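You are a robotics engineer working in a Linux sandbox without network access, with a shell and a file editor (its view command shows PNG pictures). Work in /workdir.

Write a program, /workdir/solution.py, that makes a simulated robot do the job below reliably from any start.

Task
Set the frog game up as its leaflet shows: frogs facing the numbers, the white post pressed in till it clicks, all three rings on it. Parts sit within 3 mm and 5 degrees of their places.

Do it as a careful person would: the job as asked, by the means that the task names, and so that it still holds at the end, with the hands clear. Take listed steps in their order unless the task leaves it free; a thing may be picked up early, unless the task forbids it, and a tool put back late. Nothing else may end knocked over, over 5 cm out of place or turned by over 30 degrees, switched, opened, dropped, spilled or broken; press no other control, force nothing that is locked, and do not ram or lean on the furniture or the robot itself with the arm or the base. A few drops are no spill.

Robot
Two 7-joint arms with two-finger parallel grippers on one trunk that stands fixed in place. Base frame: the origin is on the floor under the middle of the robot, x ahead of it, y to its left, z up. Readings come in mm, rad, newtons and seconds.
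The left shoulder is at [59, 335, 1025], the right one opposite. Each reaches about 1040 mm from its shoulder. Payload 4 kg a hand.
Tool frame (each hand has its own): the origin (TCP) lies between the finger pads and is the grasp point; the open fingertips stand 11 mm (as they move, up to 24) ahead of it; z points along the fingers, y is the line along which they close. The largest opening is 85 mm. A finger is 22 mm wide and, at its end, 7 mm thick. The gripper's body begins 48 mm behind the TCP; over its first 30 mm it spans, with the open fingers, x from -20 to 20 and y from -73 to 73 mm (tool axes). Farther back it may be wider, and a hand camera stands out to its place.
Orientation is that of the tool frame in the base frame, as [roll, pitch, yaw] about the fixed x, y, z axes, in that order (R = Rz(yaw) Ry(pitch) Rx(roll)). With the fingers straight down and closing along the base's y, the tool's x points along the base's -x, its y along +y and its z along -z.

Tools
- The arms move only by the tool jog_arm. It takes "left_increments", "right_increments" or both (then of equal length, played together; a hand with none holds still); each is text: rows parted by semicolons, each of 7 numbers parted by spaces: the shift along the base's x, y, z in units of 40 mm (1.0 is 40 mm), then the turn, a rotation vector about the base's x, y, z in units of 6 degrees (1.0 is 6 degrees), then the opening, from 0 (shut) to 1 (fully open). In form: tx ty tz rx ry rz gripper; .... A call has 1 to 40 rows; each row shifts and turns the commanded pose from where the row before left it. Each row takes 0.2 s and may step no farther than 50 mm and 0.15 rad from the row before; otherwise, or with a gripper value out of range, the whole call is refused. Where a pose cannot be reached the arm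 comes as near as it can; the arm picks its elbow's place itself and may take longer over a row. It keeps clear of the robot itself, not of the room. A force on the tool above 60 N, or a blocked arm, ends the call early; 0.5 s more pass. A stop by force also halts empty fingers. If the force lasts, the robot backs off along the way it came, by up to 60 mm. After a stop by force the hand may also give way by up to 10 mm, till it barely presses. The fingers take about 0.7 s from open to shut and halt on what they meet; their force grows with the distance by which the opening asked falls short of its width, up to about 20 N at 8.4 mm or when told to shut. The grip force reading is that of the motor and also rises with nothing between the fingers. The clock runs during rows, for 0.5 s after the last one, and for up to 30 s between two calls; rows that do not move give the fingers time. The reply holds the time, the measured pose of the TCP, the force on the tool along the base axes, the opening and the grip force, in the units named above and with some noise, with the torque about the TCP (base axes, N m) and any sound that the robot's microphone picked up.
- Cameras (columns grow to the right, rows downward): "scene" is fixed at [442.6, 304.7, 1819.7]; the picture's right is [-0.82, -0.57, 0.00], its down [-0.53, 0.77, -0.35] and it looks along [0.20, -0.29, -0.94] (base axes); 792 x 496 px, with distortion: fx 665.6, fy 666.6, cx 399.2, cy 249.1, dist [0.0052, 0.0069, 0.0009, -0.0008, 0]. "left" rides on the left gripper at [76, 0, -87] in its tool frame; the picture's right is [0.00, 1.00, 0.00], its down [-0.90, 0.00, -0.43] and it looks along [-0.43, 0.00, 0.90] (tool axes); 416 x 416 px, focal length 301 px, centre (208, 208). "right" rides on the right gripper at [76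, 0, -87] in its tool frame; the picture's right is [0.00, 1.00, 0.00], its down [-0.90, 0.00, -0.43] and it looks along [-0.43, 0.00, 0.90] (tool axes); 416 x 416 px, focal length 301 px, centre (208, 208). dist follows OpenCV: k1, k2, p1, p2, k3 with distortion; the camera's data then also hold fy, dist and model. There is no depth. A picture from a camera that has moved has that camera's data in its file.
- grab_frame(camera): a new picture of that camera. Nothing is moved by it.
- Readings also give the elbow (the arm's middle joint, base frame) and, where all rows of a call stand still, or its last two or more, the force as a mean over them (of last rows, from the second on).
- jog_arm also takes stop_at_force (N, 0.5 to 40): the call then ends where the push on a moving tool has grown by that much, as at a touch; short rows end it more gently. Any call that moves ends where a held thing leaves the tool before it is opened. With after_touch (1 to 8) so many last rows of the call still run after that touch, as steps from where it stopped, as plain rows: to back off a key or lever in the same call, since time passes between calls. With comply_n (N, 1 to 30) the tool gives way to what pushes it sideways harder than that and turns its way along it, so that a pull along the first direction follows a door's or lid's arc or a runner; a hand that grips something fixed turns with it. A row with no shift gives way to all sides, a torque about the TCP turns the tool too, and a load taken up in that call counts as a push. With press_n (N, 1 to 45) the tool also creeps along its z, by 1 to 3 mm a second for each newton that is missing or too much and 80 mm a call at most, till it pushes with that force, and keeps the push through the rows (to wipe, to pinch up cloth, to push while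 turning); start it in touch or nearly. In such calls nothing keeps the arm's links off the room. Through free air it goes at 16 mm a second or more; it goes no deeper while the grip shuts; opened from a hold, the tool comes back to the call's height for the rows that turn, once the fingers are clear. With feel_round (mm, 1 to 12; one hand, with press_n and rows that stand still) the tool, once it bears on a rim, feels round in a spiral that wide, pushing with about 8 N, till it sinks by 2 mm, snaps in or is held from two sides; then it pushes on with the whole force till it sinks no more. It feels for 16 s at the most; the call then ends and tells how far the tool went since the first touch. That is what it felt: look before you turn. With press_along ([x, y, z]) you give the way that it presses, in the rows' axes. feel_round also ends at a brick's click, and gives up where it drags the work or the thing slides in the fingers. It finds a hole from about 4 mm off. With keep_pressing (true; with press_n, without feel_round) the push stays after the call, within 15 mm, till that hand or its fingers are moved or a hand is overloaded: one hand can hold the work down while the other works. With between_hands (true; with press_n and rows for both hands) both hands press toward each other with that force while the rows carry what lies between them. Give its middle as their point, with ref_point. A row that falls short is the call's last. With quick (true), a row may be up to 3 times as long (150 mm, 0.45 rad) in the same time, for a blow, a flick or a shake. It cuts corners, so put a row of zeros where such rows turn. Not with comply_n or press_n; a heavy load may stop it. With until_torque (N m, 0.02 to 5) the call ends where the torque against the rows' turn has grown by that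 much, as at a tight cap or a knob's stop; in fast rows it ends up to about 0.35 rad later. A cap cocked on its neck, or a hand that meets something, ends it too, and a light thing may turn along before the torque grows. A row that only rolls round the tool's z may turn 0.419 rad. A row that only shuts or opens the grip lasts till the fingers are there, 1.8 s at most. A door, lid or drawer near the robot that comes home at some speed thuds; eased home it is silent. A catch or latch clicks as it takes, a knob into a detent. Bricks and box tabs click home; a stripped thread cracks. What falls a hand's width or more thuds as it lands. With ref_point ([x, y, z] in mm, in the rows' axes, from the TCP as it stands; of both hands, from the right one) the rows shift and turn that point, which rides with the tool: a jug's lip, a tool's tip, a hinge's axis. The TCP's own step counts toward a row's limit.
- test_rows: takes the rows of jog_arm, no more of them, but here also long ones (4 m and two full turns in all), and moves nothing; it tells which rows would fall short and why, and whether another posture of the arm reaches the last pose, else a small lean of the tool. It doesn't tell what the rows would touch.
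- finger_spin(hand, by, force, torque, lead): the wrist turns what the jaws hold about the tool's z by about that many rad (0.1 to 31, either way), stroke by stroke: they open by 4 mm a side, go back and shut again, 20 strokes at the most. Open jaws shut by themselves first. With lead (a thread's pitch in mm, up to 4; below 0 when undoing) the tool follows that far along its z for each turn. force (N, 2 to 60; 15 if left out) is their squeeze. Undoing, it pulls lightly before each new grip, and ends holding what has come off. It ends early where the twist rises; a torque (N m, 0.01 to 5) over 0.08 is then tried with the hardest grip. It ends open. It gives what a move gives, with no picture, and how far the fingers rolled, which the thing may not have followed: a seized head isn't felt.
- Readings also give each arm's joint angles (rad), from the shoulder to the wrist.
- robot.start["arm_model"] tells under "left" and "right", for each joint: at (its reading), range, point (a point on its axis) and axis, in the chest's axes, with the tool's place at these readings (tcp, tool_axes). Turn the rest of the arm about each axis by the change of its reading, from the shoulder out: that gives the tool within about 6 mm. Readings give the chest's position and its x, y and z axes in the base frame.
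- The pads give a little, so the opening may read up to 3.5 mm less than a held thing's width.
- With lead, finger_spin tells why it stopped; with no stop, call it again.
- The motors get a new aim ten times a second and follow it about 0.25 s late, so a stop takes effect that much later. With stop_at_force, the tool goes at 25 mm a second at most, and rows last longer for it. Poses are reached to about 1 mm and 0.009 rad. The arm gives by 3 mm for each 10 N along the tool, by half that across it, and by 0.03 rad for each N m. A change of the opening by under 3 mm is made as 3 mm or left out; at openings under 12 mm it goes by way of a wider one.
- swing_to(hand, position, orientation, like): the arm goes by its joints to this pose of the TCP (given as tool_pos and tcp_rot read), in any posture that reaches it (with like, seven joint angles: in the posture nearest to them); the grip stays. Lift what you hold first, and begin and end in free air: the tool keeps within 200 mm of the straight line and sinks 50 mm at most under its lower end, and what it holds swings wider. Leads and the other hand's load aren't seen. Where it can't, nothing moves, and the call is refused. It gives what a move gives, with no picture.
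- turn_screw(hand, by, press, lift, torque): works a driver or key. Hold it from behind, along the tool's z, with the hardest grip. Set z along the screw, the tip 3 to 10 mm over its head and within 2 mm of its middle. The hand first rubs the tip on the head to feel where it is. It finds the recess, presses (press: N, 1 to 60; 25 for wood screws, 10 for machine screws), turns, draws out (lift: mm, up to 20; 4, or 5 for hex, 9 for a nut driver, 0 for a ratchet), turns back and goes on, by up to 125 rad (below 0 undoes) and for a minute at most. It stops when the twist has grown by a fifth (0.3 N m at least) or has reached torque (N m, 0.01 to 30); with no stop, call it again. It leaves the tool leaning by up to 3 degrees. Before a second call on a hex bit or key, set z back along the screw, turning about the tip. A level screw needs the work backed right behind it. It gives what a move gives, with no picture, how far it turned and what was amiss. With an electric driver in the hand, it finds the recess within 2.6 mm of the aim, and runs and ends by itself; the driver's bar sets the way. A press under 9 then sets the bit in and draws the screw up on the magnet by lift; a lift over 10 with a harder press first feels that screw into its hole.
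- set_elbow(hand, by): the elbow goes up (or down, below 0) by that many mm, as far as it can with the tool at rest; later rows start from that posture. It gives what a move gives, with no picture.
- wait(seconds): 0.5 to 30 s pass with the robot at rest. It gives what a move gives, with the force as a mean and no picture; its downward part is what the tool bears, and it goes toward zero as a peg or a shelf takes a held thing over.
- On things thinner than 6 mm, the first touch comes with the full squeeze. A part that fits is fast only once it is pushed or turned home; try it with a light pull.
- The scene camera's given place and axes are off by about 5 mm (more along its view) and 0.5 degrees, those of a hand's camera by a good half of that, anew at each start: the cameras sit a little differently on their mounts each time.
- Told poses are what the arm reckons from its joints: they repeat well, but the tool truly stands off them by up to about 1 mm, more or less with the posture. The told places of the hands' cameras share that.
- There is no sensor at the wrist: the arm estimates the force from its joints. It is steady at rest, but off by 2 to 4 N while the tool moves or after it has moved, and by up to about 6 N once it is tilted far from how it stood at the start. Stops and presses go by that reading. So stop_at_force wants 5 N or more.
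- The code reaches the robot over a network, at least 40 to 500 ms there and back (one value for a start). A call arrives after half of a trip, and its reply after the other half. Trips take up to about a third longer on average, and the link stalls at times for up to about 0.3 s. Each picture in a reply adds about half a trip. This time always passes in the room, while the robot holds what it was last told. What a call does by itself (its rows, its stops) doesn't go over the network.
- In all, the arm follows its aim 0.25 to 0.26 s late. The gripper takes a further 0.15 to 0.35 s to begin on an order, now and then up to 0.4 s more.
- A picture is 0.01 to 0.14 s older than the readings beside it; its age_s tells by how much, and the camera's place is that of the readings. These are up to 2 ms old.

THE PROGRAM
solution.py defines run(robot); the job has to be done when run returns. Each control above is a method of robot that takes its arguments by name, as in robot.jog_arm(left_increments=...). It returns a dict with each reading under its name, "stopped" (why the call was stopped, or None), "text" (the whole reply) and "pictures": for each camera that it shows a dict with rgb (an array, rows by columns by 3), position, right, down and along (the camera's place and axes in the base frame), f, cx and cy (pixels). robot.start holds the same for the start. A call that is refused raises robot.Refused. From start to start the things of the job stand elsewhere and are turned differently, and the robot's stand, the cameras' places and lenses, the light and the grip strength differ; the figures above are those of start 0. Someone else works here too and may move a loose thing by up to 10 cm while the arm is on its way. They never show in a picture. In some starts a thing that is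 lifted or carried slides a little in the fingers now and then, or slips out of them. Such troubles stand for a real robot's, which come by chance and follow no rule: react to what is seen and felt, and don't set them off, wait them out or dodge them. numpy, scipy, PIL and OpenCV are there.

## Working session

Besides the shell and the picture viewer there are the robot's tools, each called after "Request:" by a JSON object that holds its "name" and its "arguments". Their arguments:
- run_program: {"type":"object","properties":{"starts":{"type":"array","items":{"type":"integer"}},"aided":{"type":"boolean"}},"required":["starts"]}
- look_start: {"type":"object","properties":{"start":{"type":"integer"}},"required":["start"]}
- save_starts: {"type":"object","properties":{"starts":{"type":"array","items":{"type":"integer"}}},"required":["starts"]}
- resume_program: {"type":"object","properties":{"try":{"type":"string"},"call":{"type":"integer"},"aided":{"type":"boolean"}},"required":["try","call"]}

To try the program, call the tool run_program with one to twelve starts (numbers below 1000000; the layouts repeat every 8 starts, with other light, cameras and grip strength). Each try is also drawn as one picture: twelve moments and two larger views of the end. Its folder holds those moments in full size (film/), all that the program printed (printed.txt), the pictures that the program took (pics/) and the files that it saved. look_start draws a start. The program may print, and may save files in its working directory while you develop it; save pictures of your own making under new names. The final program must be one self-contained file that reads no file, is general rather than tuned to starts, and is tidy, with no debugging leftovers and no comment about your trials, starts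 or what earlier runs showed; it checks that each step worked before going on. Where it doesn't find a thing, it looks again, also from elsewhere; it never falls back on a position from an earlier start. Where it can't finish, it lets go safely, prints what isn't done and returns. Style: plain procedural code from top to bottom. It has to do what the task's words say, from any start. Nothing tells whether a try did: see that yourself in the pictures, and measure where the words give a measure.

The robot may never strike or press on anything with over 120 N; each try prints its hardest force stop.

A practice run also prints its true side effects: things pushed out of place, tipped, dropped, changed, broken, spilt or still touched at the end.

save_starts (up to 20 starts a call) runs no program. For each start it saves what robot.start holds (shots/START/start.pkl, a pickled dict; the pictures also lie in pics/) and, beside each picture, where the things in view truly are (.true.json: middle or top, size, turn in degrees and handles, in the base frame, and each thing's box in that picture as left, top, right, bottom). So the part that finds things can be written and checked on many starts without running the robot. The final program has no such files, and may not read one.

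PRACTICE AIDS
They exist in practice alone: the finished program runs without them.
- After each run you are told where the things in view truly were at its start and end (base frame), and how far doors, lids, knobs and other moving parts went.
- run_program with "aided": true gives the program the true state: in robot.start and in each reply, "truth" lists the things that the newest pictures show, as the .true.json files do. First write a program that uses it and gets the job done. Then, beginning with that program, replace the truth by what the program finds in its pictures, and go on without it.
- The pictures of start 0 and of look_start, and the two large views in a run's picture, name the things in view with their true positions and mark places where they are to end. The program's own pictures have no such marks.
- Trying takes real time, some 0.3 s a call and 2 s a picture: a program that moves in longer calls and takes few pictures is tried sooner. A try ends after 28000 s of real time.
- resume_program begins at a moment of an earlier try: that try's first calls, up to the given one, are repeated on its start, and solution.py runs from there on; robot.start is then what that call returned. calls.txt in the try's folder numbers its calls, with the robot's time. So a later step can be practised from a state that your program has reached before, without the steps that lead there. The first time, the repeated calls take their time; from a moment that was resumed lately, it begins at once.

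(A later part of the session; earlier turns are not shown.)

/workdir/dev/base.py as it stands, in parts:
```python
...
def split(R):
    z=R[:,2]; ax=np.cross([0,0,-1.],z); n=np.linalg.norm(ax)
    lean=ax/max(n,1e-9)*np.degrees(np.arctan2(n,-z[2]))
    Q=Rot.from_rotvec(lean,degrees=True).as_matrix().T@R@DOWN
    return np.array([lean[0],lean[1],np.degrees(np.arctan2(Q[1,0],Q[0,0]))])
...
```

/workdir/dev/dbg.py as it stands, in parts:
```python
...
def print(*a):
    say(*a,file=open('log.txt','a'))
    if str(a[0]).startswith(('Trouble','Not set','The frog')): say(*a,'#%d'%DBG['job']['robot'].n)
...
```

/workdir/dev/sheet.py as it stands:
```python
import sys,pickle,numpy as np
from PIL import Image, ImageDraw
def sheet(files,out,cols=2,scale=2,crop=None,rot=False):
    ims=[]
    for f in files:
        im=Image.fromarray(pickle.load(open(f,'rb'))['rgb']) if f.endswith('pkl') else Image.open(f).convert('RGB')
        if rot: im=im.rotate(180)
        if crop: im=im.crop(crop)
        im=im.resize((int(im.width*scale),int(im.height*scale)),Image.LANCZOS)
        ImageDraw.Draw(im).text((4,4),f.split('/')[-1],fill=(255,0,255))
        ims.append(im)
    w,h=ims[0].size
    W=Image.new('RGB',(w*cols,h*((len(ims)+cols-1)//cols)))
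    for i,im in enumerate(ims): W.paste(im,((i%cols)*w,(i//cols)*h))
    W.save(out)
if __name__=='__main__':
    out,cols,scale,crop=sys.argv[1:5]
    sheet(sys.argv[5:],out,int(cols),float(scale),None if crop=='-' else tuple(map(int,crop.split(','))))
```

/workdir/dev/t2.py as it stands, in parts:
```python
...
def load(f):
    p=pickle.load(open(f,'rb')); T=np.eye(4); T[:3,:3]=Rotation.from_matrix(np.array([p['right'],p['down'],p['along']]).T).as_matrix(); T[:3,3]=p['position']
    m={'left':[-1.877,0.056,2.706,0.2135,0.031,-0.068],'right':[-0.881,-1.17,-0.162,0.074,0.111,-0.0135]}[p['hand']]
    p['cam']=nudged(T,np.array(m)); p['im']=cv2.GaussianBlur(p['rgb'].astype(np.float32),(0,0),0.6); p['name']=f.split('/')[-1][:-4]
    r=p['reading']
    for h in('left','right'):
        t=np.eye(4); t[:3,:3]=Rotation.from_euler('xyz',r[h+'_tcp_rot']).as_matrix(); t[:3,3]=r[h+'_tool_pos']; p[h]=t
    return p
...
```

View /workdir/v/a.png

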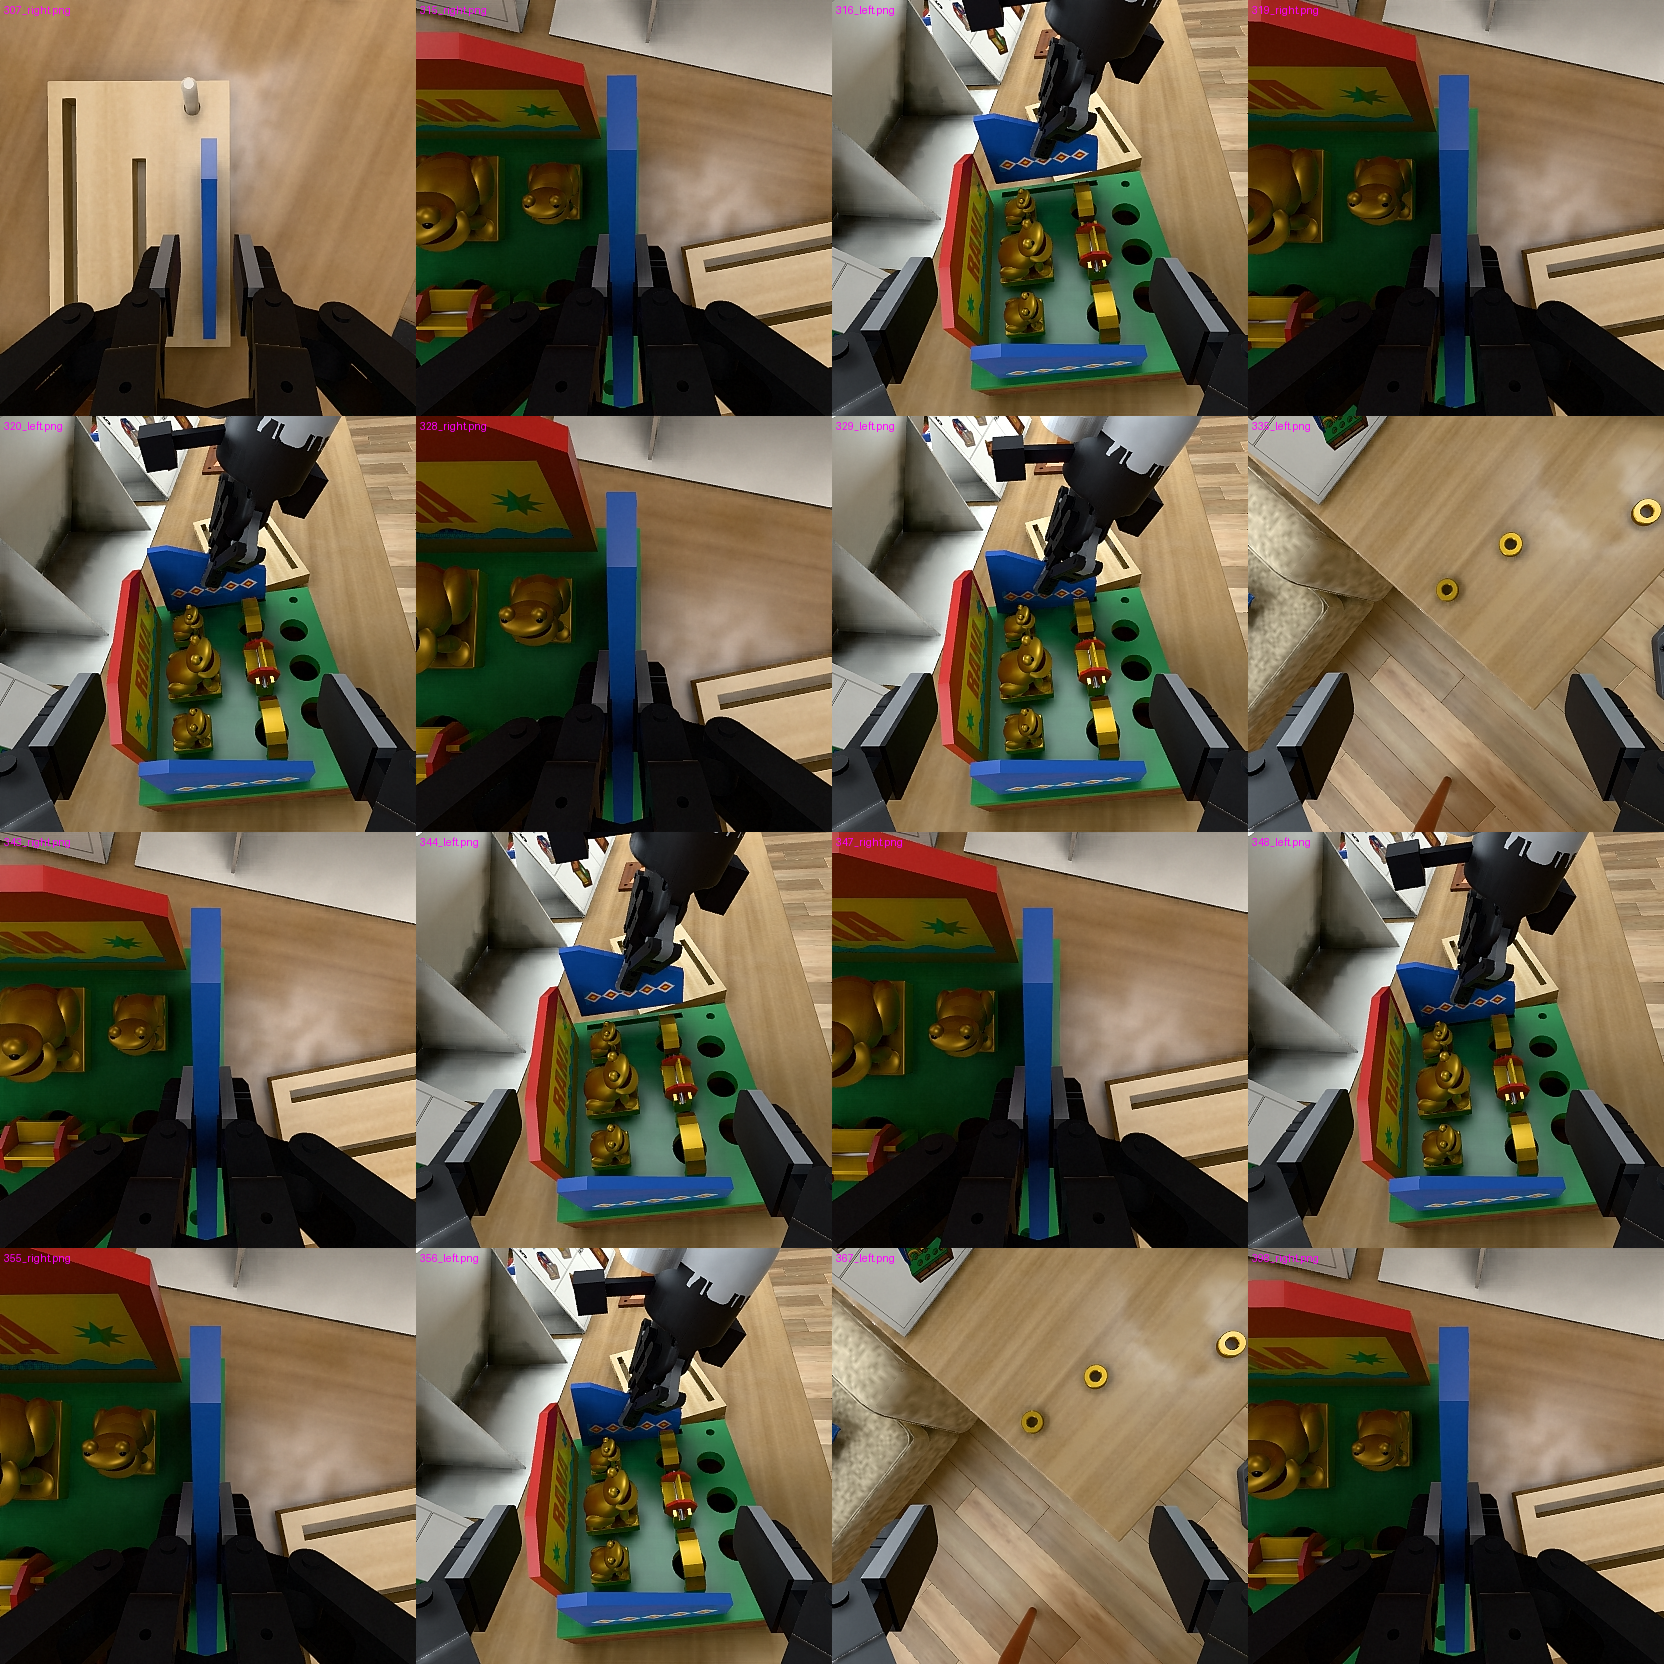

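```bash
cd /workdir; P=runs/038_start85/pics; python dev/sheet.py v/a.png 3 2.6 100,80,320,250 $P/{320_left,329_left,348_left,356_left,399_left,403_left,412_left,416_left}.png; python - <<'E'
import json,numpy as np
P='runs/038_start85/pics/'
for n in '315 319 328 343 347 355 374 376 379 381 383 385 390 398 402 411 415'.split():
    j=json.load(open(P+n+'_right.json')); print(n,np.round(j['position'],1),np.round(j['right'],4),np.round(j['along'],4))
print(j.keys())
E
```

```text
315 [ 764.  -122.6  999. ] [ 2.116e-01 -9.774e-01 -5.000e-04] [-4.9e-03 -6.0e-04 -1.0e+00]
319 [ 762.9 -121.8  981.5] [ 0.2204 -0.9753 -0.0122] [-0.0059  0.0111 -0.9999]
328 [ 752.6 -127.5  970. ] [ 0.21   -0.9776 -0.0149] [ 0.0827  0.0329 -0.996 ]
343 [ 764.3 -123.2  999.2] [ 0.2089 -0.9779 -0.0098] [-0.0118  0.0075 -0.9999]
347 [ 764.4 -121.8  980.4] [ 0.2169 -0.9762 -0.0099] [-0.0133  0.0072 -0.9999]
355 [ 755.8 -127.2  969.3] [ 0.2123 -0.977  -0.0189] [ 0.0624  0.0328 -0.9975]
374 [ 565.2 -370.  1126.1] [-0.9076 -0.3399 -0.2466] [ 0.2124  0.1351 -0.9678]
376 [ 501.3 -219.9 1102.7] [-0.8542 -0.3404 -0.3932] [ 0.3704  0.1324 -0.9194]
379 [ 500.6  -59.7 1103. ] [-0.4512 -0.867  -0.2117] [ 0.3097  0.0704 -0.9482]
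381 [ 504.8 -353.1 1092. ] [-0.9048 -0.421  -0.0644] [ 0.0248  0.0991 -0.9947]
383 [ 476.4 -158.4 1003.9] [-0.7468 -0.5644  0.3519] [ 0.0886 -0.6087 -0.7884]
385 [ 476.6 -577.  1003.5] [ 0.4819 -0.6884 -0.542 ] [ 0.0601  0.6431 -0.7634]
390 [ 528.4 -388.1  978.8] [-1.     -0.0036 -0.0085] [ 0.0084  0.0088 -0.9999]
398 [ 764.8 -123.6  999. ] [ 2.042e-01 -9.789e-01 -4.000e-04] [-0.0131 -0.0022 -0.9999]
402 [ 764.6 -123.2  982.5] [ 0.2206 -0.9753 -0.0127] [-0.0132  0.01   -0.9999]
411 [ 764.4 -125.9  963.5] [ 0.2084 -0.9778 -0.019 ] [-0.0144  0.0163 -0.9998]
415 [ 764.9 -127.6 1021.3] [ 0.2086 -0.9778 -0.0194] [-0.0151  0.0166 -0.9998]
dict_keys(['position', 'right', 'down', 'along', 'f', 'cx', 'cy', 'age_s'])
```

View /workdir/v/a.png

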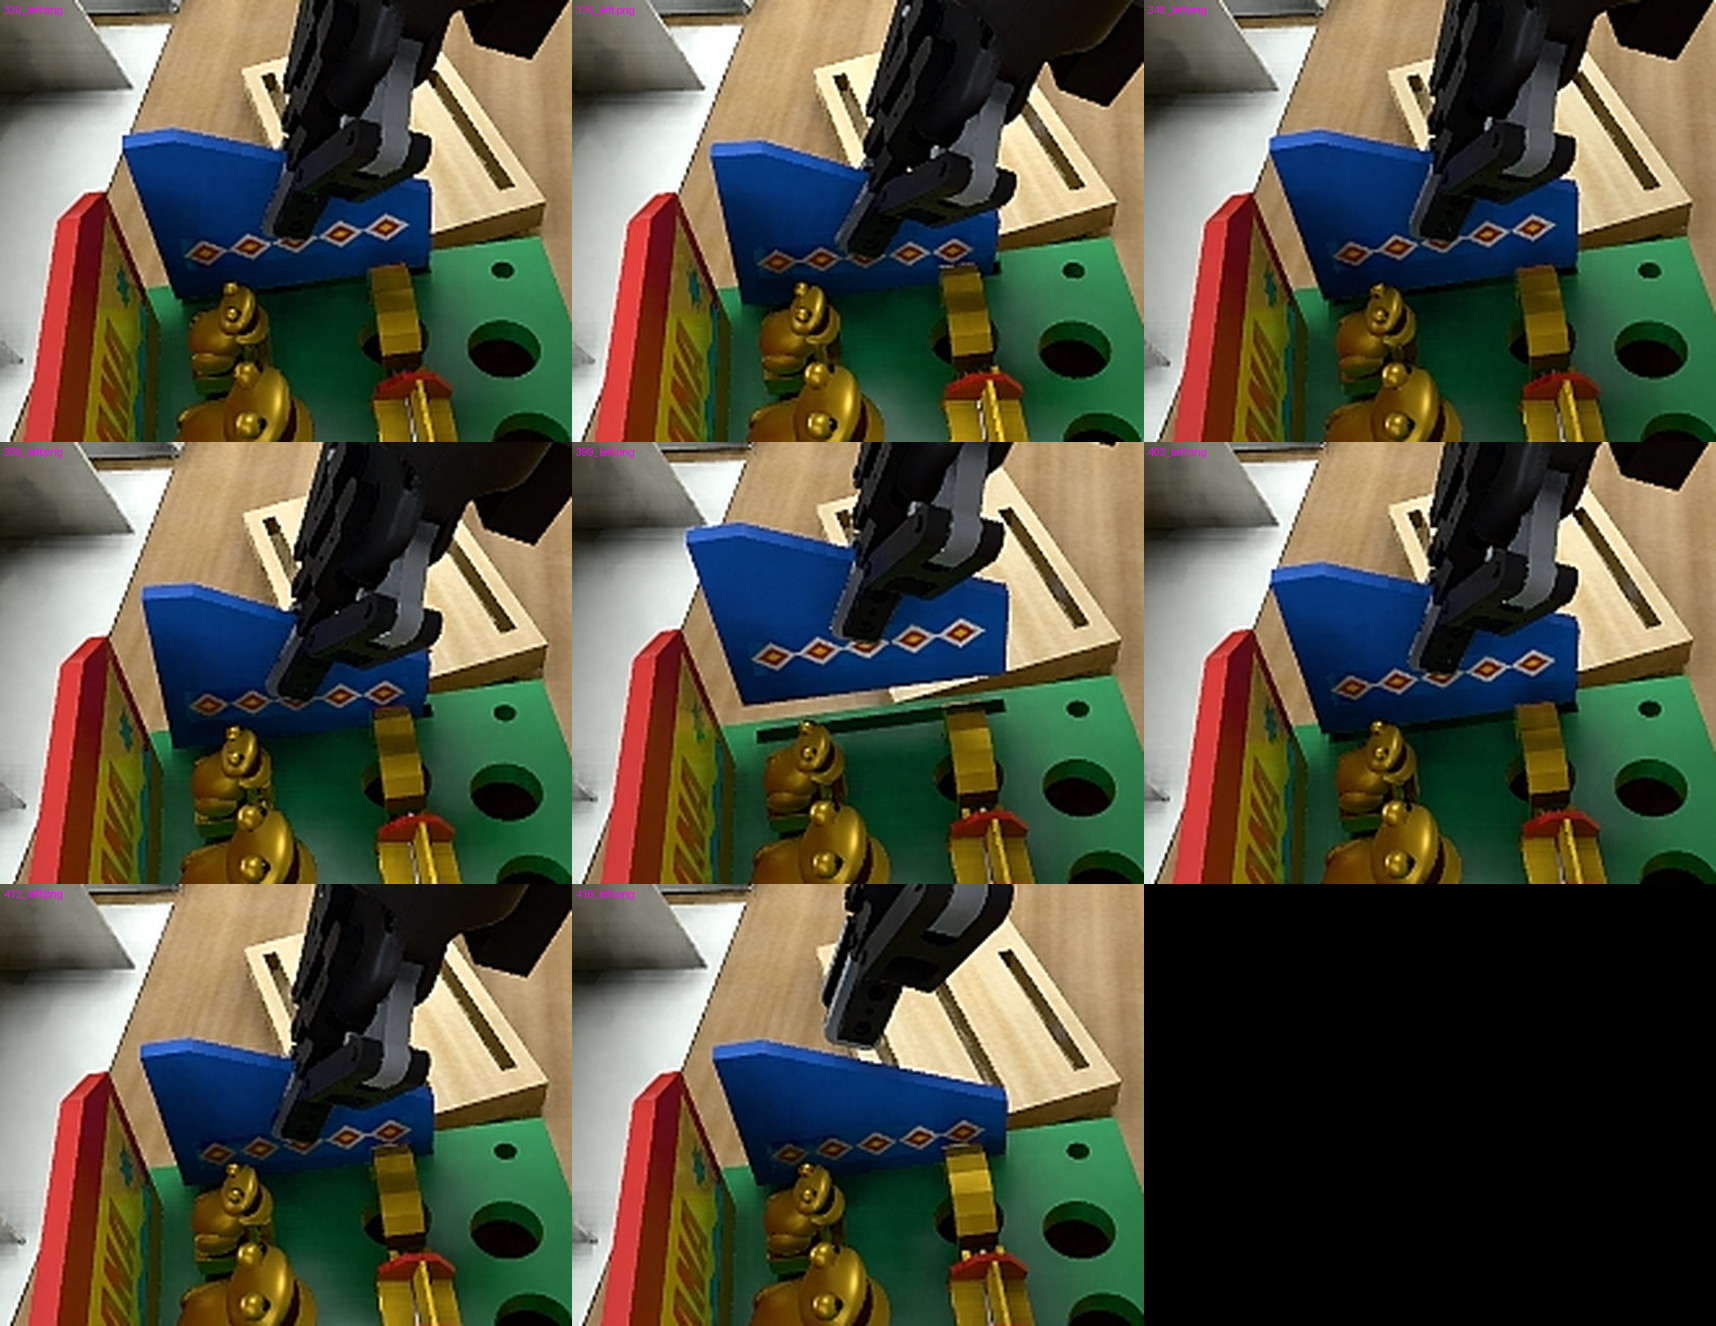

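```bash
cd /workdir; for r in 03{0..8}; do echo -n "$r: "; ls -d runs/${r}_* 2>/dev/null | wc -l; done | tr '\n' ' '; echo; grep -H "Trouble\|Not set" runs/03[0-8]_*/printed.txt | sed 's/runs.//; s/.printed.txt//' | cut -c1-130; sed -n 1,35p src/20_parts.py; sed -n 215,280p src/40_vision.py
```

```text
030: 1 031: 1 032: 1 033: 4 034: 1 035: 12 036: 1 037: 1 038: 12 
030_start56:Trouble: the small frog 2 is not where it was. #205
030_start56:Trouble: no loose small frog is to be seen. #341
030_start56:Trouble: no loose small frog is to be seen. #507
030_start56:Trouble: no loose small frog is to be seen. #734
030_start56:Trouble: no loose small frog is to be seen. #966
030_start56:Trouble: no loose small frog is to be seen. #1196
030_start56:Not set up: small frog, big frog, spinner, bridge, bridge, red board, blue board, blue board, post, ring, ring, ring, 
032_start56:Not set up: the post's click #268
033_start56:Trouble: the box is not where it was. #51
033_start56:Trouble: the big frog did not go into its seat. #155
033_start56:Trouble: the big frog did not go into its seat. #182
033_start56:Trouble: the blue board 2 has left its seat. #370
033_start57:Trouble: the fingers missed the spinner. #137
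033_start57:Trouble: the red board has left its seat. #268
035_start64:Trouble: the small frog 1 slipped out of the fingers. #55
035_start64:Trouble: the left hand did not come over the place. #93
035_start64:Trouble: the ring 2 slipped out of the fingers. #458
035_start64:Trouble: the ring 1 slipped out of the fingers. #521
035_start65:Trouble: the big frog is not where it was. #100
035_start67:Trouble: the ring 2 slipped out of the fingers. #352
035_start70:Trouble: the bridge 2 slipped out of the fingers. #189
035_start72:Trouble: the big frog is not where it was. #103
035_start72:Trouble: the ring 2 slipped out of the fingers. #351
035_start74:Trouble: the fingers missed the ring 3. #328
036_start56:Trouble: the red board leaned, so the game is looked over again. #422
037_start62:Trouble: the right hand did not get through (stopped in row 24 (right hand): the force on the tool passed its limit at
037_start62:Trouble: the right hand did not come over the place. #959
037_start62:Trouble: the right hand did not come over the place. #1193
037_start62:Trouble: no grip brings a red board to its seat. #1544
037_start62:Trouble: no grip brings a red board to its seat. #1829
037_start62:Trouble: no grip brings a red board to its seat. #2096
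037_start62:Trouble: no grip brings a red board to its seat. #2358
037_start62:Trouble: the right hand did not get through (None). #2596
037_start62:Not set up: red board, blue board, blue board, post, ring, ring, ring #2602
038_start75:Trouble: the ring 3 slipped out of the fingers.
038_start76:Trouble: the spinner slipped out of the fingers.
038_start78:Trouble: the ring 3 slipped out of the fingers.
038_start79:Trouble: the fingers missed the ring 2.
038_start79:Trouble: the ring 3 slipped out of the fingers.
038_start80:Trouble: the pictures don't agree on where the box is.
038_start85:Trouble: the blue board 2 did not go into its seat.
038_start85:Trouble: the blue board 2 did not go into its seat.
# ---------------------------------------------------------------- the game's parts
# The box's frame lies in the middle of its top, x away from the numbers. A part's frame lies
# in the middle of its underside; the spinner's lies in the middle of its axle.

BOX_HEIGHT, HOLDER_HEIGHT = 64, 20
POST_HOLE = (-78, -92)
HOLDER_SLOTS = {"red board": [(52, 0)], "blue board": [(0, 20), (-52, 20)], "post": [(-40, -80)]}
HOLES = [(-68, 0), (-68, 48), (-68, -48), (-22, 0), (-22, 61), (-22, -61)]
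PEGS = [(46, 0), (50, 58), (50, -58)]
SLOTS = [((90, 0), (4.25, 85.35))]
SLOTS += [((15, y), (60.3, 4.25)) for y in (100, -100)]
SLOTS += [((-22, y), (8.3, 3.3)) for y in (84.5, 37.5, -37.5, -84.5)]


def box_solids():
    solids = [block((-100, 100), (-110, 110), (-BOX_HEIGHT, 0))]
    solids += [block((x - 4, x + 4), (y - 4, y + 4), (0, 8.5)) for x, y in PEGS]
    return solids + [block((-30, -14), (y - 3, y + 3), (0, 28)) for y in (23, -23)]


def box_rims():
    """Points on the edges of the box's green top, and the directions off the green."""
    points, outward = [], []
    for centre, radius, count in [(hole, 15.3, 24) for hole in HOLES] + [(POST_HOLE, 5.1, 12)]:
        points += list(centre + radius * circle(count))
        outward += list(-circle(count))
    for centre, half, way in [(*slot, -1) for slot in SLOTS] + [((0, 0), (100, 110), 1)]:
        for normal in circle(4).round():
            along = normal[::-1] * half
            for share in np.linspace(-1, 1, int(norm(along) / 3) + 4)[1:-1]:
                points.append(centre + normal * half + share * along)
                outward.append(way * normal)
    return np.pad(points, ((0, 0), (0, 1))), np.pad(outward, ((0, 0), (0, 1)))


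def pull(points, gradients):
    """How residuals change with a shift and a turn of the frame that the points are given in."""
    return np.c_[gradients, np.radians(np.cross(points, gradients))]


def pivot_of(job, name):
    """The frame in which a thing is free to move: the tool that holds it, or else a level one."""
    for hand, (held, _) in job["held"].items():
        if held == name:
            return tool_pose(job, hand)
    return frame(job["poses"][name][:3, 3])


def fit(job, views, leeway, reaches=(6, 4, 3, 2, 2)):
    """Adjusts poses till the outlines lie on the pictures' edges.

    `leeway` names the things (or hands, for their lenses) that may move and tells by about how
    much. Each camera may stand a little off too, but not the one that rides with a held part.
    """
    keys = list(leeway) + list(range(len(views)))
    slack = [np.multiply(VIEW_LEEWAY, 0.01 if view["hand"] in job["held"] else 1) for view in views]
    firmness = 1 / np.concatenate(list(leeway.values()) + slack) ** 2
    names = [key for key in leeway if key not in SIDE]
    pivots = {name: pivot_of(job, name) for name in names}
    firsts = {name: inv(pivots[name]) @ job["poses"][name] for name in names}
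    lenses = dict(job["lenses"])
    mounts = [view["camera"] @ inv(lenses[view["hand"]]) for view in views]
    in_front = {(i, name): blockers(job, view, name, job["poses"][name])
                for i, view in enumerate(views) for name in names}
    change = np.zeros((len(keys), 6))
    for reach in reaches:
        rows, misses, weights = [np.zeros((0, change.size))], [[]], [[]]
        for (index, name), solids in in_front.items():
            view = views[index]
            points, pixels, normals = outline(view, name, job["poses"][name], solids)
            if len(points) < 5:
                continue
            offsets, found = find_edges(view, name, pixels, normals, reach)
            local = apply(inv(view["camera"]), points)
            gradient = np.c_[normals, -dot(normals, local[:, :2]) / local[:, 2]]
            gradient *= view["focus"] / local[:, 2:]
            turn = view["camera"][:3, :3].T @ pivots[name][:3, :3]
            row = np.zeros((len(points), len(keys), 6))
            row[:, keys.index(name)] = pull(apply(inv(pivots[name]), points), gradient @ turn)
            for key in {index, view["hand"]} & set(keys):
                row[:, keys.index(key)] = -pull(local, gradient)
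            rows.append(row[found].reshape(-1, change.size))
            misses.append(offsets[found])
            weights.append(np.full(found.sum(), 4.0 if name == "box" else 1.0))
        rows, misses, weights = np.vstack(rows), np.concatenate(misses), np.concatenate(weights)
        step = np.zeros(change.size)
        for width in (1, 0.5, 0.25, 0.25):
            trusted = rows.T * (weights / (1 + ((misses - rows @ step) / (width * reach)) ** 2))
            step = np.linalg.solve(trusted @ rows + np.diag(firmness),
                                   trusted @ misses - firmness * change.ravel())
        change += step.reshape(-1, 6)
        for key, own in zip(keys, change):
            if key in names:
                put_at(job, key, nudged(pivots[key], own) @ firsts[key])
            elif key in SIDE:
                job["lenses"][key] = nudged(lenses[key], own)
            else:
                views[key]["camera"] = nudged(mounts[key] @ job["lenses"][views[key]["hand"]], own)


def agreement(view, name, pose, in_front, shifts, step):
```

```bash
cd /workdir; sed -n 135,275p src/30_arms.py; cat dev/mk.py
```

```text
def free_hands(job):
    return [hand for hand in SIDE if hand not in job["held"]]


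def note(job, reply):
    """Takes in a move's readings: the post's click, and a held part's pose or its loss."""
    job["now"] = reply
    job["clicked"] |= "post" in {*job["seated"], *held_names(job)} and "snap" in reply["text"]
    for hand, (name, in_hand) in job["held"].items():
        put_at(job, name, tool_pose(job, hand) @ in_hand)
        if reply[f"{hand}_gripper_width"] < job["way"]["width"] - 5:
            del job["held"][hand]
            forget(job, name)
            raise RuntimeError(f"the {name} slipped out of the fingers")
    return reply["stopped"]


def follow(job, hand, poses, **options):
    """Takes the tool through the poses, a row each. Returns why it stopped early, if it did."""
    poses = np.array([tool_pose(job, hand), *poses])
    turns = Rotation.from_matrix(poses[1:, :3, :3] @ poses[:-1, :3, :3].transpose(0, 2, 1))
    rows = np.c_[np.diff(poses[:, :3, 3], axis=0) / 40, turns.as_rotvec(degrees=True) / 6,
                 np.full(len(turns), job["opening"][hand] / WIDE_OPEN)]
    for first in range(0, len(rows), 40):
        text = "; ".join(" ".join(f"{v:.5f}" for v in row) for row in rows[first:first + 40])
        stopped = note(job, job["robot"].jog_arm(**{f"{hand}_increments": text}, **options))
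        if stopped:
            return stopped
    return None


def stay(job, hand, rows, **options):
    return follow(job, hand, [tool_pose(job, hand)] * rows, **options)


def set_opening(job, hand, opening):
    job["opening"][hand] = min(opening, WIDE_OPEN)
    stay(job, hand, 5)
    return job["now"][f"{hand}_gripper_width"]


def backed(pose, distance):
    """A tool pose, drawn back along the pads' faces as steeply upward as they allow."""
    return shifted(pose, distance * unit(UP - pose[2, 1] * pose[:3, 1]))


def line(start, goal, step):
    change = difference(start, goal)
    count = int(max(norm(change[:3]) / step, norm(change[3:]) / min(step / 2, 5))) + 1
    return [nudged(start, change * (i + 1) / count) for i in range(count)]


def slide(job, hand, goal, step, **options):
    """Moves the tool straight to the goal."""
    return follow(job, hand, line(tool_pose(job, hand), goal, step) + [goal], **options)


def lean_and_spin(hand, pose, roll):
    """Splits a tool's orientation into a lean off the vertical and a spin that suits the roll."""
    lean = unit(np.cross(-UP, pose[:3, 2])) * angle_between(-UP, pose[:3, 2])
    erect = Rotation.from_rotvec(-lean, degrees=True).as_matrix() @ (pose @ FINGERS_DOWN)[:3, :3]
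    spin, about = heading(erect), SIDE[hand] * (180 - roll)
    return np.r_[lean[:2], about + (spin - about + 180) % 360 - 180]


def drawn_in(job, hand, pose, points):
    """The pose, moved level toward the robot as far as the reach and the far limit demand."""
    pose = shifted(pose, (-overhang(job, pose, points), 0, 0))
    arm = posture(job, hand, pose)[4] - job["shoulder"][hand]
    excess = norm(arm[:2]) - np.sqrt(max(FULL_REACH ** 2 - arm[2] ** 2, 0))
    return shifted(pose, -max(excess, 0) * unit(arm * (1, 1, 0)))


def route(job, hand, goal):
    """Poses that lead up, over whatever is in the way, and down to the goal."""
    start = tool_pose(job, hand)
    roll = np.degrees(job["now"][f"{hand}_joint angles"])[[4, 6]].sum()
    first = np.r_[start[:3, 3], lean_and_spin(hand, start, roll)]
    last = np.r_[goal[:3, 3], lean_and_spin(hand, goal, posture(job, hand, goal)[2])]
    count = 2 * int(max(norm((last - first)[:3]) / 24, norm((last - first)[3:]) / 5)) + 3
    across = np.array([nudged(frame(v[:3]), np.r_[0, 0, 0, v[3:5], 0]) @ frame(yaw=v[5])
                       for v in np.linspace(first, last, count)]) @ FINGERS_DOWN

    points = hand_skin(int(job["now"][f"{hand}_gripper_width"]))
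    name, in_hand = job["held"].get(hand, (None, None))
    if name:
        points = np.vstack([points, apply(in_hand, part_skin(kind_of(name)))])
    known = dict(poses={**job["last seen"], **job["poses"]})  # what is lost may be there still
    heights = widened(relief(job, solids_of(known, set(known["poses"]) - {name})), 11)
    for _ in range(3):
        lacking = np.array([18 - headroom(heights, pose, points) for pose in across])
        needed = maximum_filter1d(np.where(lacking > 0, across[:, 2, 3] + lacking, 0), 5)
        levels = np.maximum(across[:, 2, 3], needed)
        across[:, 2, 3] = np.minimum(np.maximum.accumulate(levels),
                                     np.maximum.accumulate(levels[::-1])[::-1])
        across = np.array([drawn_in(job, hand, pose, points) for pose in across])

    up = line(start, raised(start, across[0, 2, 3] - start[2, 3]), 12)
    down = line(goal, raised(goal, across[-1, 2, 3] - goal[2, 3]), 12)[::-1]
    path = [start]
    for pose in [*up, *across[::2], down[0], *down]:
        path += line(path[-1], drawn_in(job, hand, pose, points), 35)
    return path[1:] + [goal, goal]


def travel(job, hand, goal, leeway=(3, 1.5)):
    """Takes a hand through free air to the goal, with the other arm out of its way."""
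    for failed in range(3):
        if failed == 2 or (hand not in job["held"] and (failed or wound_up(job, hand))):
            withdraw(job, hand)
        path = route(job, hand, goal)
        if OTHER[hand] not in job["held"] and min(arm_gap(job, hand, pose) for pose in path) < 60:
            withdraw(job, OTHER[hand])
        stopped = follow(job, hand, path)
        if close(tool_pose(job, hand), goal, *leeway):
            return
        if stopped:
            break
    raise RuntimeError(f"the {hand} hand did not get through ({stopped})")


def wound_up(job, hand):
    _, _, swivel, _, twist, _, _ = np.degrees(job["now"][f"{hand}_joint angles"])
    return abs(swivel) > 55 or abs(twist) > 80


def withdraw(job, hand):
    """Takes a hand back to its own side, and its arm to an easy posture."""
    goal = frame((520, 400 * SIDE[hand], job["table"] + 270), 180, 20) @ FINGERS_DOWN
    if not close(tool_pose(job, hand), goal, 20, 10):
        follow(job, hand, route(job, hand, goal))
    unease = abs(np.subtract(job["now"][f"{hand}_joint angles"], EASY_POSTURE)).max()
    if unease > 0.6 and (hand not in job["held"] or wound_up(job, hand)):
        try:
            note(job, job["robot"].swing_to(
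                hand=hand, position=goal[:3, 3].tolist(), like=EASY_POSTURE,
                orientation=Rotation.from_matrix(goal[:3, :3]).as_euler("xyz").tolist()))
        except job["robot"].Refused:
            note(job, job["robot"].set_elbow(hand=hand, by=150))


"""mk.py MAIN [RUN N]: builds the dev solution"""
import sys,glob,pickle,base64,zlib
s=''.join(open(f).read() for f in sorted(glob.glob('/workdir/src/*.py')))+open('/workdir/dev/dbg.py').read()
if len(sys.argv)>2:
    n=int(sys.argv[3]); j=pickle.load(open(glob.glob(f'/workdir/runs/{sys.argv[2]}*/v{n:03d}.pkl')[0],'rb'))[2]
    s+=f'STATE={base64.b64encode(zlib.compress(pickle.dumps(j)))!r}\nSTATE_N={n}\n'
if sys.argv[1]!='-': s+=open(f'/workdir/dev/{sys.argv[1]}.py').read()
open('/workdir/solution.py','w').write(s); compile(s,'s','exec')
```

```bash
cd /workdir; cat dev/dbg.py; cat dev/lib.py; sed -n 1,35p src/40_vision.py; sed -n 112,214p src/40_vision.py
```

```text
import pickle,time
TR={'frog game box':'box','red back board':'red board','blue side board':'blue board','brass bridge':'bridge','big brass frog':'big frog','small brass frog':'small frog','paddle spinner':'spinner','throwing ring':'ring','white ring post':'post'}
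def truth_poses(things):
    P={};n={}
    for t in things:
        k=TR.get(t['name'])
        if not k: continue
        n[k]=n.get(k,0)+1; name=names_of(k)[n[k]-1]
        z={'box':t['foot_top_z'][0]+64,'spinner':t['centre'][2]}.get(k,t['foot_top_z'][0])
        T=frame((*t['centre'][:2],z),t['yaw']+90)
        if 'frog' in k: T=T@frame((2.0 if 'big' in k else 1.3,0,0))
        if k=='box': T=T@frame((1,0,0))
        P[name]=T
    if 'red board' in P: P['holder']=P['red board']@frame((-52,0,-5))
    return P
def show(T): return '(%.1f %.1f %.1f | %.1f %.1f %.1f)'%(*T[:3,3],*Rotation.from_matrix(T[:3,:3]).as_euler('ZYX',degrees=True))
def f6(v): return '['+' '.join('%.2f'%x for x in v)+']'
DBG={}
say=print
def print(*a):
    say(*a,file=open('log.txt','a'))
    if str(a[0]).startswith(('Trouble','Not set','The frog')): say(*a,'#%d'%DBG['job']['robot'].n)
def slim(job): return pickle.loads(pickle.dumps({k:({a:b for a,b in v.items() if a not in('pictures','truth','text')} if k=='now' else v) for k,v in job.items() if k!='robot'}))
class Spy:
    def __init__(s,robot): s.r=robot; s.n=0; s.truth={}; s.k=0; s.tag=''
    def __getattr__(s,n):
        f=getattr(s.r,n)
        if not callable(f) or n=='Refused': return f
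        def g(**kw):
            s.n+=1; r=f(**kw); job=DBG.get('job')
            if n=='grab_frame':
                for t in r.get('truth') or []: s.truth[(t['name'],*t['centre'])]=t
                pickle.dump((kw['camera'],r['pictures'][kw['camera']],slim(job),r.get('truth')),open('v%03d.pkl'%s.n,'wb'))
            elif n!='jog_arm' or 'press_n' in kw or r['stopped'] or 'sound' in r['text'] or 'heard' in r['text']:
                h=kw.get('hand') or ('left' if 'left_increments' in kw else 'right')
                extra=[l for l in r['text'].split('\n') if not l.startswith(('left','right','chest','t:'))]
                print('    #%d'%s.n,n[:5],[(k[:5],v) for k,v in kw.items() if k in('press_n','feel_round','stop_at_force','comply_n','hand')],r.get(h+'_ft_force'),r.get(h+'_gripper_width'),' | '.join(extra).replace('; the commanded pose is now the measured one','').replace('tool went since the first touch','went')[:170])
            return r
        return g
def wrap(name,after):
    f=globals()[name]
    def g(*a,**k):
        before=slim(a[0]) if isinstance(a[0],dict) else None
        r=f(*a,**k); after(before,r,*a,**k); return r
    globals()[name]=g
def _fit(b,r,job,views,leeway,*a):
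    if DBG.get('q'): return
    out=[]
    for n in leeway:
        if n in SIDE: out.append(n+f6(difference(np.eye(4),job['lenses'][n])))
        else:
            P=pivot_of(job,n); out.append('%s %.2f %s'%(n,score(job,views,n),f6(difference(b['poses'][n],job['poses'][n]))))
    print('  #%d fit'%job['robot'].n,'; '.join(out))
def _follow(b,r,job,hand,poses,**k):
    if hand in job['held'] and 'way' in job:
        n=job['held'][hand][0]; d=difference(job['poses']['box']@job['way']['end'],job['poses'][n])
        if k and 'press_n' not in k or 'press_n' in k: print('    #%d off seat'%job['robot'].n,f6(d),job['now'][hand+'_ft_force'])
def _travel(b,r,job,hand,goal,*a):
    q=np.degrees(job['now'][hand+'_joint angles']); p=posture(job,hand,goal); e=norm(p[3]-job['now'][hand+'_elbow'])
    if e>200 or abs(q[4]+q[6]-p[2])>40: print('  #%d odd posture'%job['robot'].n,hand,q.round(),np.round(p[:3]),round(e))
def _way(b,r,job,*a): print('==',r['name'],r['hand'],'cost %.1f w%d lean %.0f>%.0f'%(r['cost'],r['width'],180-tilt_of(job['poses'][r['name']]@r['grip']),180-tilt_of(r['end']@r['grip'])),'' if r['aim']=='seat' else r['aim'].upper()+' '+show(r['end']),'t',job['now']['t'],'call',job['robot'].n)
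def _watch(b,r,job,hand,seat):
    if len(r)<2: print('  NO WATCHER')
def _survey(b,r,job): print('survey #%d'%job['robot'].n,'; '.join('%s %.0f %.0f %.0f %.0f'%(n,*P[:3,3],heading(P)) for n,P in job['poses'].items() if n not in job['seated']),'MISSING',[m for k in KINDS if k!='holder' for m in missing(job,k)])
def _sits(b,r,job,views,name,least):
    if not r: print('  NOT SITTING',name,'%.2f'%score(job,views,name),'#%d'%job['robot'].n)
def _ident(b,r,job,views,name,spot): print('  #%d identify'%job['robot'].n,name,spot.round(),'->',*((show(job['poses'][name]),'tilt %.0f score %.2f'%(tilt_of(job['poses'][name]),score(job,views,name)),'SEATED'*(name in job['seated'])) if name in job['poses'] else ('no %.2f'%DBG.get('best',0),))); DBG['best']=0
def _forget(b,r,job,name): print('  #%d forget'%job['robot'].n,name,show(job['last seen'][name]))
def _ref(b,r,job,views,name,pose,leeway,*a):
    DBG['best']=max(DBG.get('best',0),r[0]) if leeway in (FALLEN,ON_TABLE) else 0
    if name in held_names(job): print('  #%d held'%job['robot'].n,name,'%.2f'%r[0],f6(difference(job['poses'][name],r[1])))
def quiet(name):
    f=globals()[name]
    def g(*a,**k):
        DBG['q']=DBG.get('q',0)+1
        try: return f(*a,**k)
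        finally: DBG['q']-=1
    globals()[name]=g
wrap('fit',_fit); wrap('follow',_follow); wrap('travel',_travel); wrap('next_way',_way); wrap('watch',_watch); wrap('survey',_survey); quiet('find_standing'); quiet('seek'); quiet('review'); quiet('refined'); wrap('identify',_ident); wrap('forget',_forget); wrap('sits',_sits); wrap('refined',_ref)
def begin(robot,f=begin):
    if 'STATE' in globals():
        import base64,zlib
        job=f(robot); job.update(pickle.loads(zlib.decompress(base64.b64decode(STATE)))); upgrade(job); job['now']=robot.start; job['robot']=Spy(robot); job['robot'].n=STATE_N
    else: job=f(robot); job['robot']=Spy(robot)
    DBG['job']=job
    return job
def upgrade(j):
    if 'way' in j and 'seats' in j['way']: j['way']['aim']='seat' if j['way'].pop('seats') else 'table'
    if j.get('calibrated') and not j.get('first seen'): j['first seen']=dict(j['poses'])
    j.setdefault('first seen',{}); j.setdefault('examined',{})
    return j
import os
os.environ["OMP_NUM_THREADS"]=os.environ["OPENBLAS_NUM_THREADS"]="1"
import glob,json,pickle,time,sys,os
exec(''.join(open(f).read() for f in sorted(glob.glob('/workdir/src/*.py'))))
TR={'frog game box':'box','red back board':'red board','blue side board':'blue board','brass bridge':'bridge','big brass frog':'big frog','small brass frog':'small frog','paddle spinner':'spinner','throwing ring':'ring','white ring post':'post'}
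def truth_poses(things):
    P={};n={}
    for t in things:
        k=TR.get(t['name'])
        if not k: continue
        n[k]=n.get(k,0)+1; name=names_of(k)[n[k]-1]
        z={'box':t['foot_top_z'][0]+64,'spinner':t['centre'][2]}.get(k,t['foot_top_z'][0])
        T=frame((*t['centre'][:2],z),t['yaw']+90)
        if 'frog' in k: T=T@frame((2.0 if 'big' in k else 1.3,0,0))
        if k=='box': T=T@frame((1,0,0))
        P[name]=T
    if 'red board' in P: P['holder']=P['red board']@frame((-52,0,-5))
    return P
def layout(s):
    th={}
    for f in sorted(glob.glob(f'/workdir/shots/{s}/pics/*.true.json')):
        for t in json.load(open(f))['things']: th[(t['name'],*t['centre'])]=t
    return truth_poses(th.values())
def fake(s):
    st=pickle.load(open(f'/workdir/shots/{s}/start.pkl','rb'))
    return dict(now=st,shoulder={h:np.array([59,335*SIDE[h],1025.]) for h in SIDE},table=740,poses=layout(s),seated={},held={},opening={'left':85,'right':85},lenses={h:np.eye(4) for h in SIDE},gains={},**{'last seen':{},'first seen':{}})
def hd(T): return np.degrees(np.arctan2(T[1,0],T[0,0]))
def show(T): return '(%.1f %.1f %.1f | %.1f %.1f %.1f)'%(*T[:3,3],*Rotation.from_matrix(T[:3,:3]).as_euler('ZYX',degrees=True))
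class Stub:
    def __init__(s): s.next=None
    def grab_frame(s,camera): return {'pictures':{camera:s.next}}
def blank():
    return dict(robot=Stub(),shoulder={h:np.array([59,335*SIDE[h],1025.]) for h in SIDE},table=740,poses={},seated={},held={},opening={'left':85,'right':85},lenses={h:np.eye(4) for h in SIDE},gains={},**{'last seen':{},'first seen':{}})
def as_view(job,h,pic,now):
    job['robot'].next=pic; job['now']=now; v=take_view(job,h); v['raw']=pic['rgb']; return v
def load9(s):
    job=blank(); D=pickle.load(open(f'/workdir/runs/009_start{s}/views.pkl','rb'))
    th={}
    for d in D:
        T=d[3]; T=T['things'] if isinstance(T,dict) else T
        for t in T: th[(t['name'],*t['centre'])]=t
    return job,[as_view(job,*d[:3]) for d in D],truth_poses(th.values())
def classes(v):
    out=np.zeros(v['rgb'].shape,np.float32)
    for c,col in dict(green=(0,150,0),red=(255,0,0),blue=(0,80,255),white=(255,255,255),brass=(255,200,0)).items(): out+=colour_map(v,c)[...,None]*col
    return np.clip(out,0,255).astype(np.uint8)
def save(ims,cols,out='/workdir/v/a.png'):
    ims=list(ims)
    while len(ims)%cols: ims.append(ims[0]*0)
    cv2.imwrite(out,np.vstack([np.hstack(ims[i:i+cols]) for i in range(0,len(ims),cols)])[...,::-1])
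def overlay(job,v,names,sc=1):
    im=cv2.resize(v['raw'],None,fx=sc,fy=sc,interpolation=cv2.INTER_CUBIC)
    for n in names:
        pts,px,nr=outline(v,n,job['poses'][n],blockers(job,v,n,job['poses'][n]))
        if len(px)<1: continue
        off,ok=find_edges(v,n,px,nr,2)
        for a,o in zip((px+.5)*sc-.5,ok): im[int(round(a[1])),int(round(a[0]))]=(0,255,255) if o else (255,0,255)
    return im
def old_view(job,f,h=None):
    d=pickle.load(open(f,'rb')); return as_view(job,h or d['hand'],d,d['reading'])
def f6(v): return '['+' '.join('%.2f'%x for x in v)+']'
def ld(run,n,job=None):
    h,pic,j,truth=pickle.load(open(glob.glob(f'/workdir/runs/{run}*/v{n:03d}.pkl')[0],'rb'))
    upgrade(j); j['robot']=Stub(); v=as_view(j,h,pic,j['now']); return j,v
def nums(run): return sorted(int(os.path.basename(f)[1:-4]) for f in glob.glob(f'/workdir/runs/{run}*/v[0-9]*.pkl'))
def label(im,t): return cv2.putText(im.copy(),str(t),(5,18),0,.6,(255,0,255),2)
def upgrade(j):
    if 'way' in j and 'seats' in j['way']: j['way']['aim']='seat' if j['way'].pop('seats') else 'table'
    if j.get('calibrated') and not j.get('first seen'): j['first seen']=dict(j['poses'])
    j.setdefault('first seen',{}); j.setdefault('examined',{})
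    return j
# ---------------------------------------------------------------- seeing

WOOD = np.array([190, 148, 106])
LENS_LEEWAY = (3, 3, 3, 0.3, 0.3, 0.3)
VIEW_LEEWAY = (0.4, 0.4, 0.4, 0.06, 0.06, 0.06)
ON_TABLE = (4, 4, 0.3, 0.05, 0.05, 4)
IN_SLOT = (0.4, 0.4, 0.4, 4, 4, 0.3)
ASKEW = (3, 3, 3, 3, 3, 3)
FALLEN = (6, 6, 4, 15, 15, 15)


def take_view(job, hand):
    """A hand camera's picture in standard colours, with the camera's pose and the hands in it."""
    picture = job["robot"].grab_frame(camera=hand)["pictures"][hand]
    rgb, focus = picture["rgb"].astype(np.float32), picture["f"]
    centre = np.array([picture["cx"], picture["cy"]]) - 0.5
    if "dist" in picture:
        optics = np.array([[focus, 0, centre[0]], [0, picture["fy"], centre[1]], [0, 0, 1]])
        ideal = np.array([[focus, 0, centre[0]], [0, focus, centre[1]], [0, 0, 1]])
        rgb = cv2.undistort(rgb, optics, np.array(picture["dist"]), None, ideal)
    if hand not in job["gains"]:
        job["gains"][hand] = wood_gains(rgb)
    rgb = rgb * job["gains"][hand]
    told = frame(picture["position"])
    axes = np.c_[picture["right"], picture["down"], picture["along"]]
    told[:3, :3] = Rotation.from_matrix(axes).as_matrix()
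    hands = []
    for arm in SIDE:
        solids = hand_solids(int(job["now"][f"{arm}_gripper_width"]))
        hands += placed(tool_pose(job, arm), solids[:6] if arm == hand else solids)
    return dict(hand=hand, told=told, camera=told @ job["lenses"][hand], focus=focus,
                centre=centre, hands=hands, rgb=cv2.GaussianBlur(rgb, (0, 0), 0.6),
                light=cv2.GaussianBlur((rgb / 255) ** 2.2, (0, 0), 0.6))


    return behind


def blockers(job, view, name, pose):
    """The solids that may hide a thing near the pose in this view."""
    solids = view["hands"] + solids_of(job, [other for other in job["poses"] if other != name])
    if name == "box":
        return solids + placed(pose, facts(name)["solids"][1:])
    middle, radius = size_of(name)
    eye = view["camera"][:3, 3]
    sight = apply(pose, middle) - eye
    near = []
    for corners, planes in solids:
        centre = corners.mean(0)
        nearest = eye + sight * np.clip((centre - eye) @ sight / (sight @ sight), 0, 1)
        if norm(centre - nearest) < radius + 25 + norm(corners - centre, axis=1).max():
            near.append((corners, planes))
    return near


def silhouette(view, solids):
    """Points along the outline of the solids taken together, and the picture's outward normals."""
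    cover = np.zeros(2 * np.array(view["rgb"].shape[:2]), np.uint8)
    points, normals = [], []
    for corners, _ in solids:
        flat = project(view, corners)
        tails = cv2.convexHull(flat.astype(np.float32), returnPoints=False).ravel()
        heads = np.roll(tails, -1)
        cv2.fillConvexPoly(cover, np.round(flat[tails] * 32).astype(np.int32), 1, shift=4)
        edges = flat[heads] - flat[tails]
        lengths = norm(edges, axis=1) + 1e-9
        ends = np.cumsum(lengths)
        marks = np.arange(1, ends[-1], 2)
        edge = np.searchsorted(ends, marks)
        share = ((ends[edge] - marks) / lengths[edge])[:, None]
        points.append(corners[tails[edge]] * share + corners[heads[edge]] * (1 - share))
        normals.append(unit(edges[edge, ::-1] * (1, -1)))
    points, normals = np.vstack(points), np.vstack(normals)
    outer = np.ones(len(points), bool)
    for distance in (1, 2.5):
        cells = np.round(2 * (project(view, points) + distance * normals)).astype(int)
        cells = np.clip(cells, 0, np.array(cover.shape[::-1]) - 1)
        outer &= cover[cells[:, 1], cells[:, 0]] == 0
    return points[outer], normals[outer]


def creases(view, solids):
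    """Points along the first solid's edges between two faces in sight, and their normals."""
    eye, (corners, planes) = view["camera"][:3, 3], solids[0]
    facing = planes[unit(eye - corners.mean(0)) @ planes[:, :3].T > 0.08]
    touching = (abs(facing[:, :3] @ corners.T + facing[:, 3:]) < 0.05).astype(int)
    points, normals = [np.zeros((0, 3))], [np.zeros((0, 2))]
    for pair in np.argwhere(np.triu(touching.T @ touching, 1) > 1):
        edge = np.diff(project(view, corners[pair]), axis=0)[0]
        points.append(np.linspace(*corners[pair], int(norm(edge) / 2) + 2)[1:-1])
        normals.append(np.tile(unit(edge[::-1] * (1, -1)), (len(points[-1]), 1)))
    seen = ~hidden(eye, np.vstack(points), solids[1:], 0)
    return np.vstack(points)[seen], np.vstack(normals)[seen]


def outline(view, name, pose, in_front):
    """The visible edges of a thing at a pose: points, their pixels and outward normals."""
    if name == "box":
        points = apply(pose, RIMS[0])
        along = np.cross(UP, RIMS[1]) @ pose[:3, :3].T
        tangents = project(view, points + 0.2 * along) - project(view, points)
        normals = unit(tangents[:, ::-1] * (-1, 1))
    else:
        solids = placed(pose, facts(name)["solids"])
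        points, normals = silhouette(view, solids)
        if facts(name).get("faceted"):
            inner = creases(view, placed(pose, facets_of(name)))
            points, normals = map(np.vstack, zip((points, normals), inner))
    pixels = project(view, points)
    seen = in_picture(view, pixels, 5) & ~hidden(view["camera"][:3, 3], points, in_front)
    return points[seen], pixels[seen], normals[seen]


def find_edges(view, name, pixels, normals, reach):
    """How far along its normal the picture's edge lies from each pixel, and if one is there."""
    steps = np.arange(-reach - 3, reach + 3.01, 0.25)
    spots = pixels[:, None] + steps[:, None] * normals[:, None]
    rgb, light = sample(view["rgb"], spots), sample(view["light"], spots)
    colour = sample(colour_map(view, facts(name)["colour"]), spots)
    offsets = steps[12:-12]
    slope = norm(rgb[:, 10:-14] - rgb[:, 14:-10], axis=-1)
    if name == "box":
        darker = rgb[:, 18:-6, 1] < rgb[:, 6:-18, 1]
        gate = colour[:, 6:-18] * np.maximum(darker, 1 - colour[:, 18:-6])
    else:
        gate = 0.3 + colour[:, 4:-20] * (1 - colour[:, 22:-2])
    gate *= edge_strength(view, 1, spots[:, 12:-12], normals[:, None]) > 0.3
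    peak = (slope >= np.roll(slope, 1, 1)) & (slope >= np.roll(slope, -1, 1))
    peak[:, [0, -1]] = False
    merit = np.sqrt(slope) * gate * peak * np.exp(-(offsets / reach) ** 2)

    # Blur mixes light, not pixel values, so the edge's middle is sought in linear light.
    around = np.clip(merit.argmax(1)[:, None] + np.arange(-6, 7), 0, len(offsets) - 1)
    weight = np.take_along_axis(norm(light[:, 10:-14] - light[:, 14:-10], axis=-1), around, 1)
    weight = np.maximum(weight - 0.6 * weight.max(1, keepdims=True), 0) + 1e-12
    return dot(offsets[around], weight) / weight.sum(1), merit.max(1) > 0.8
```

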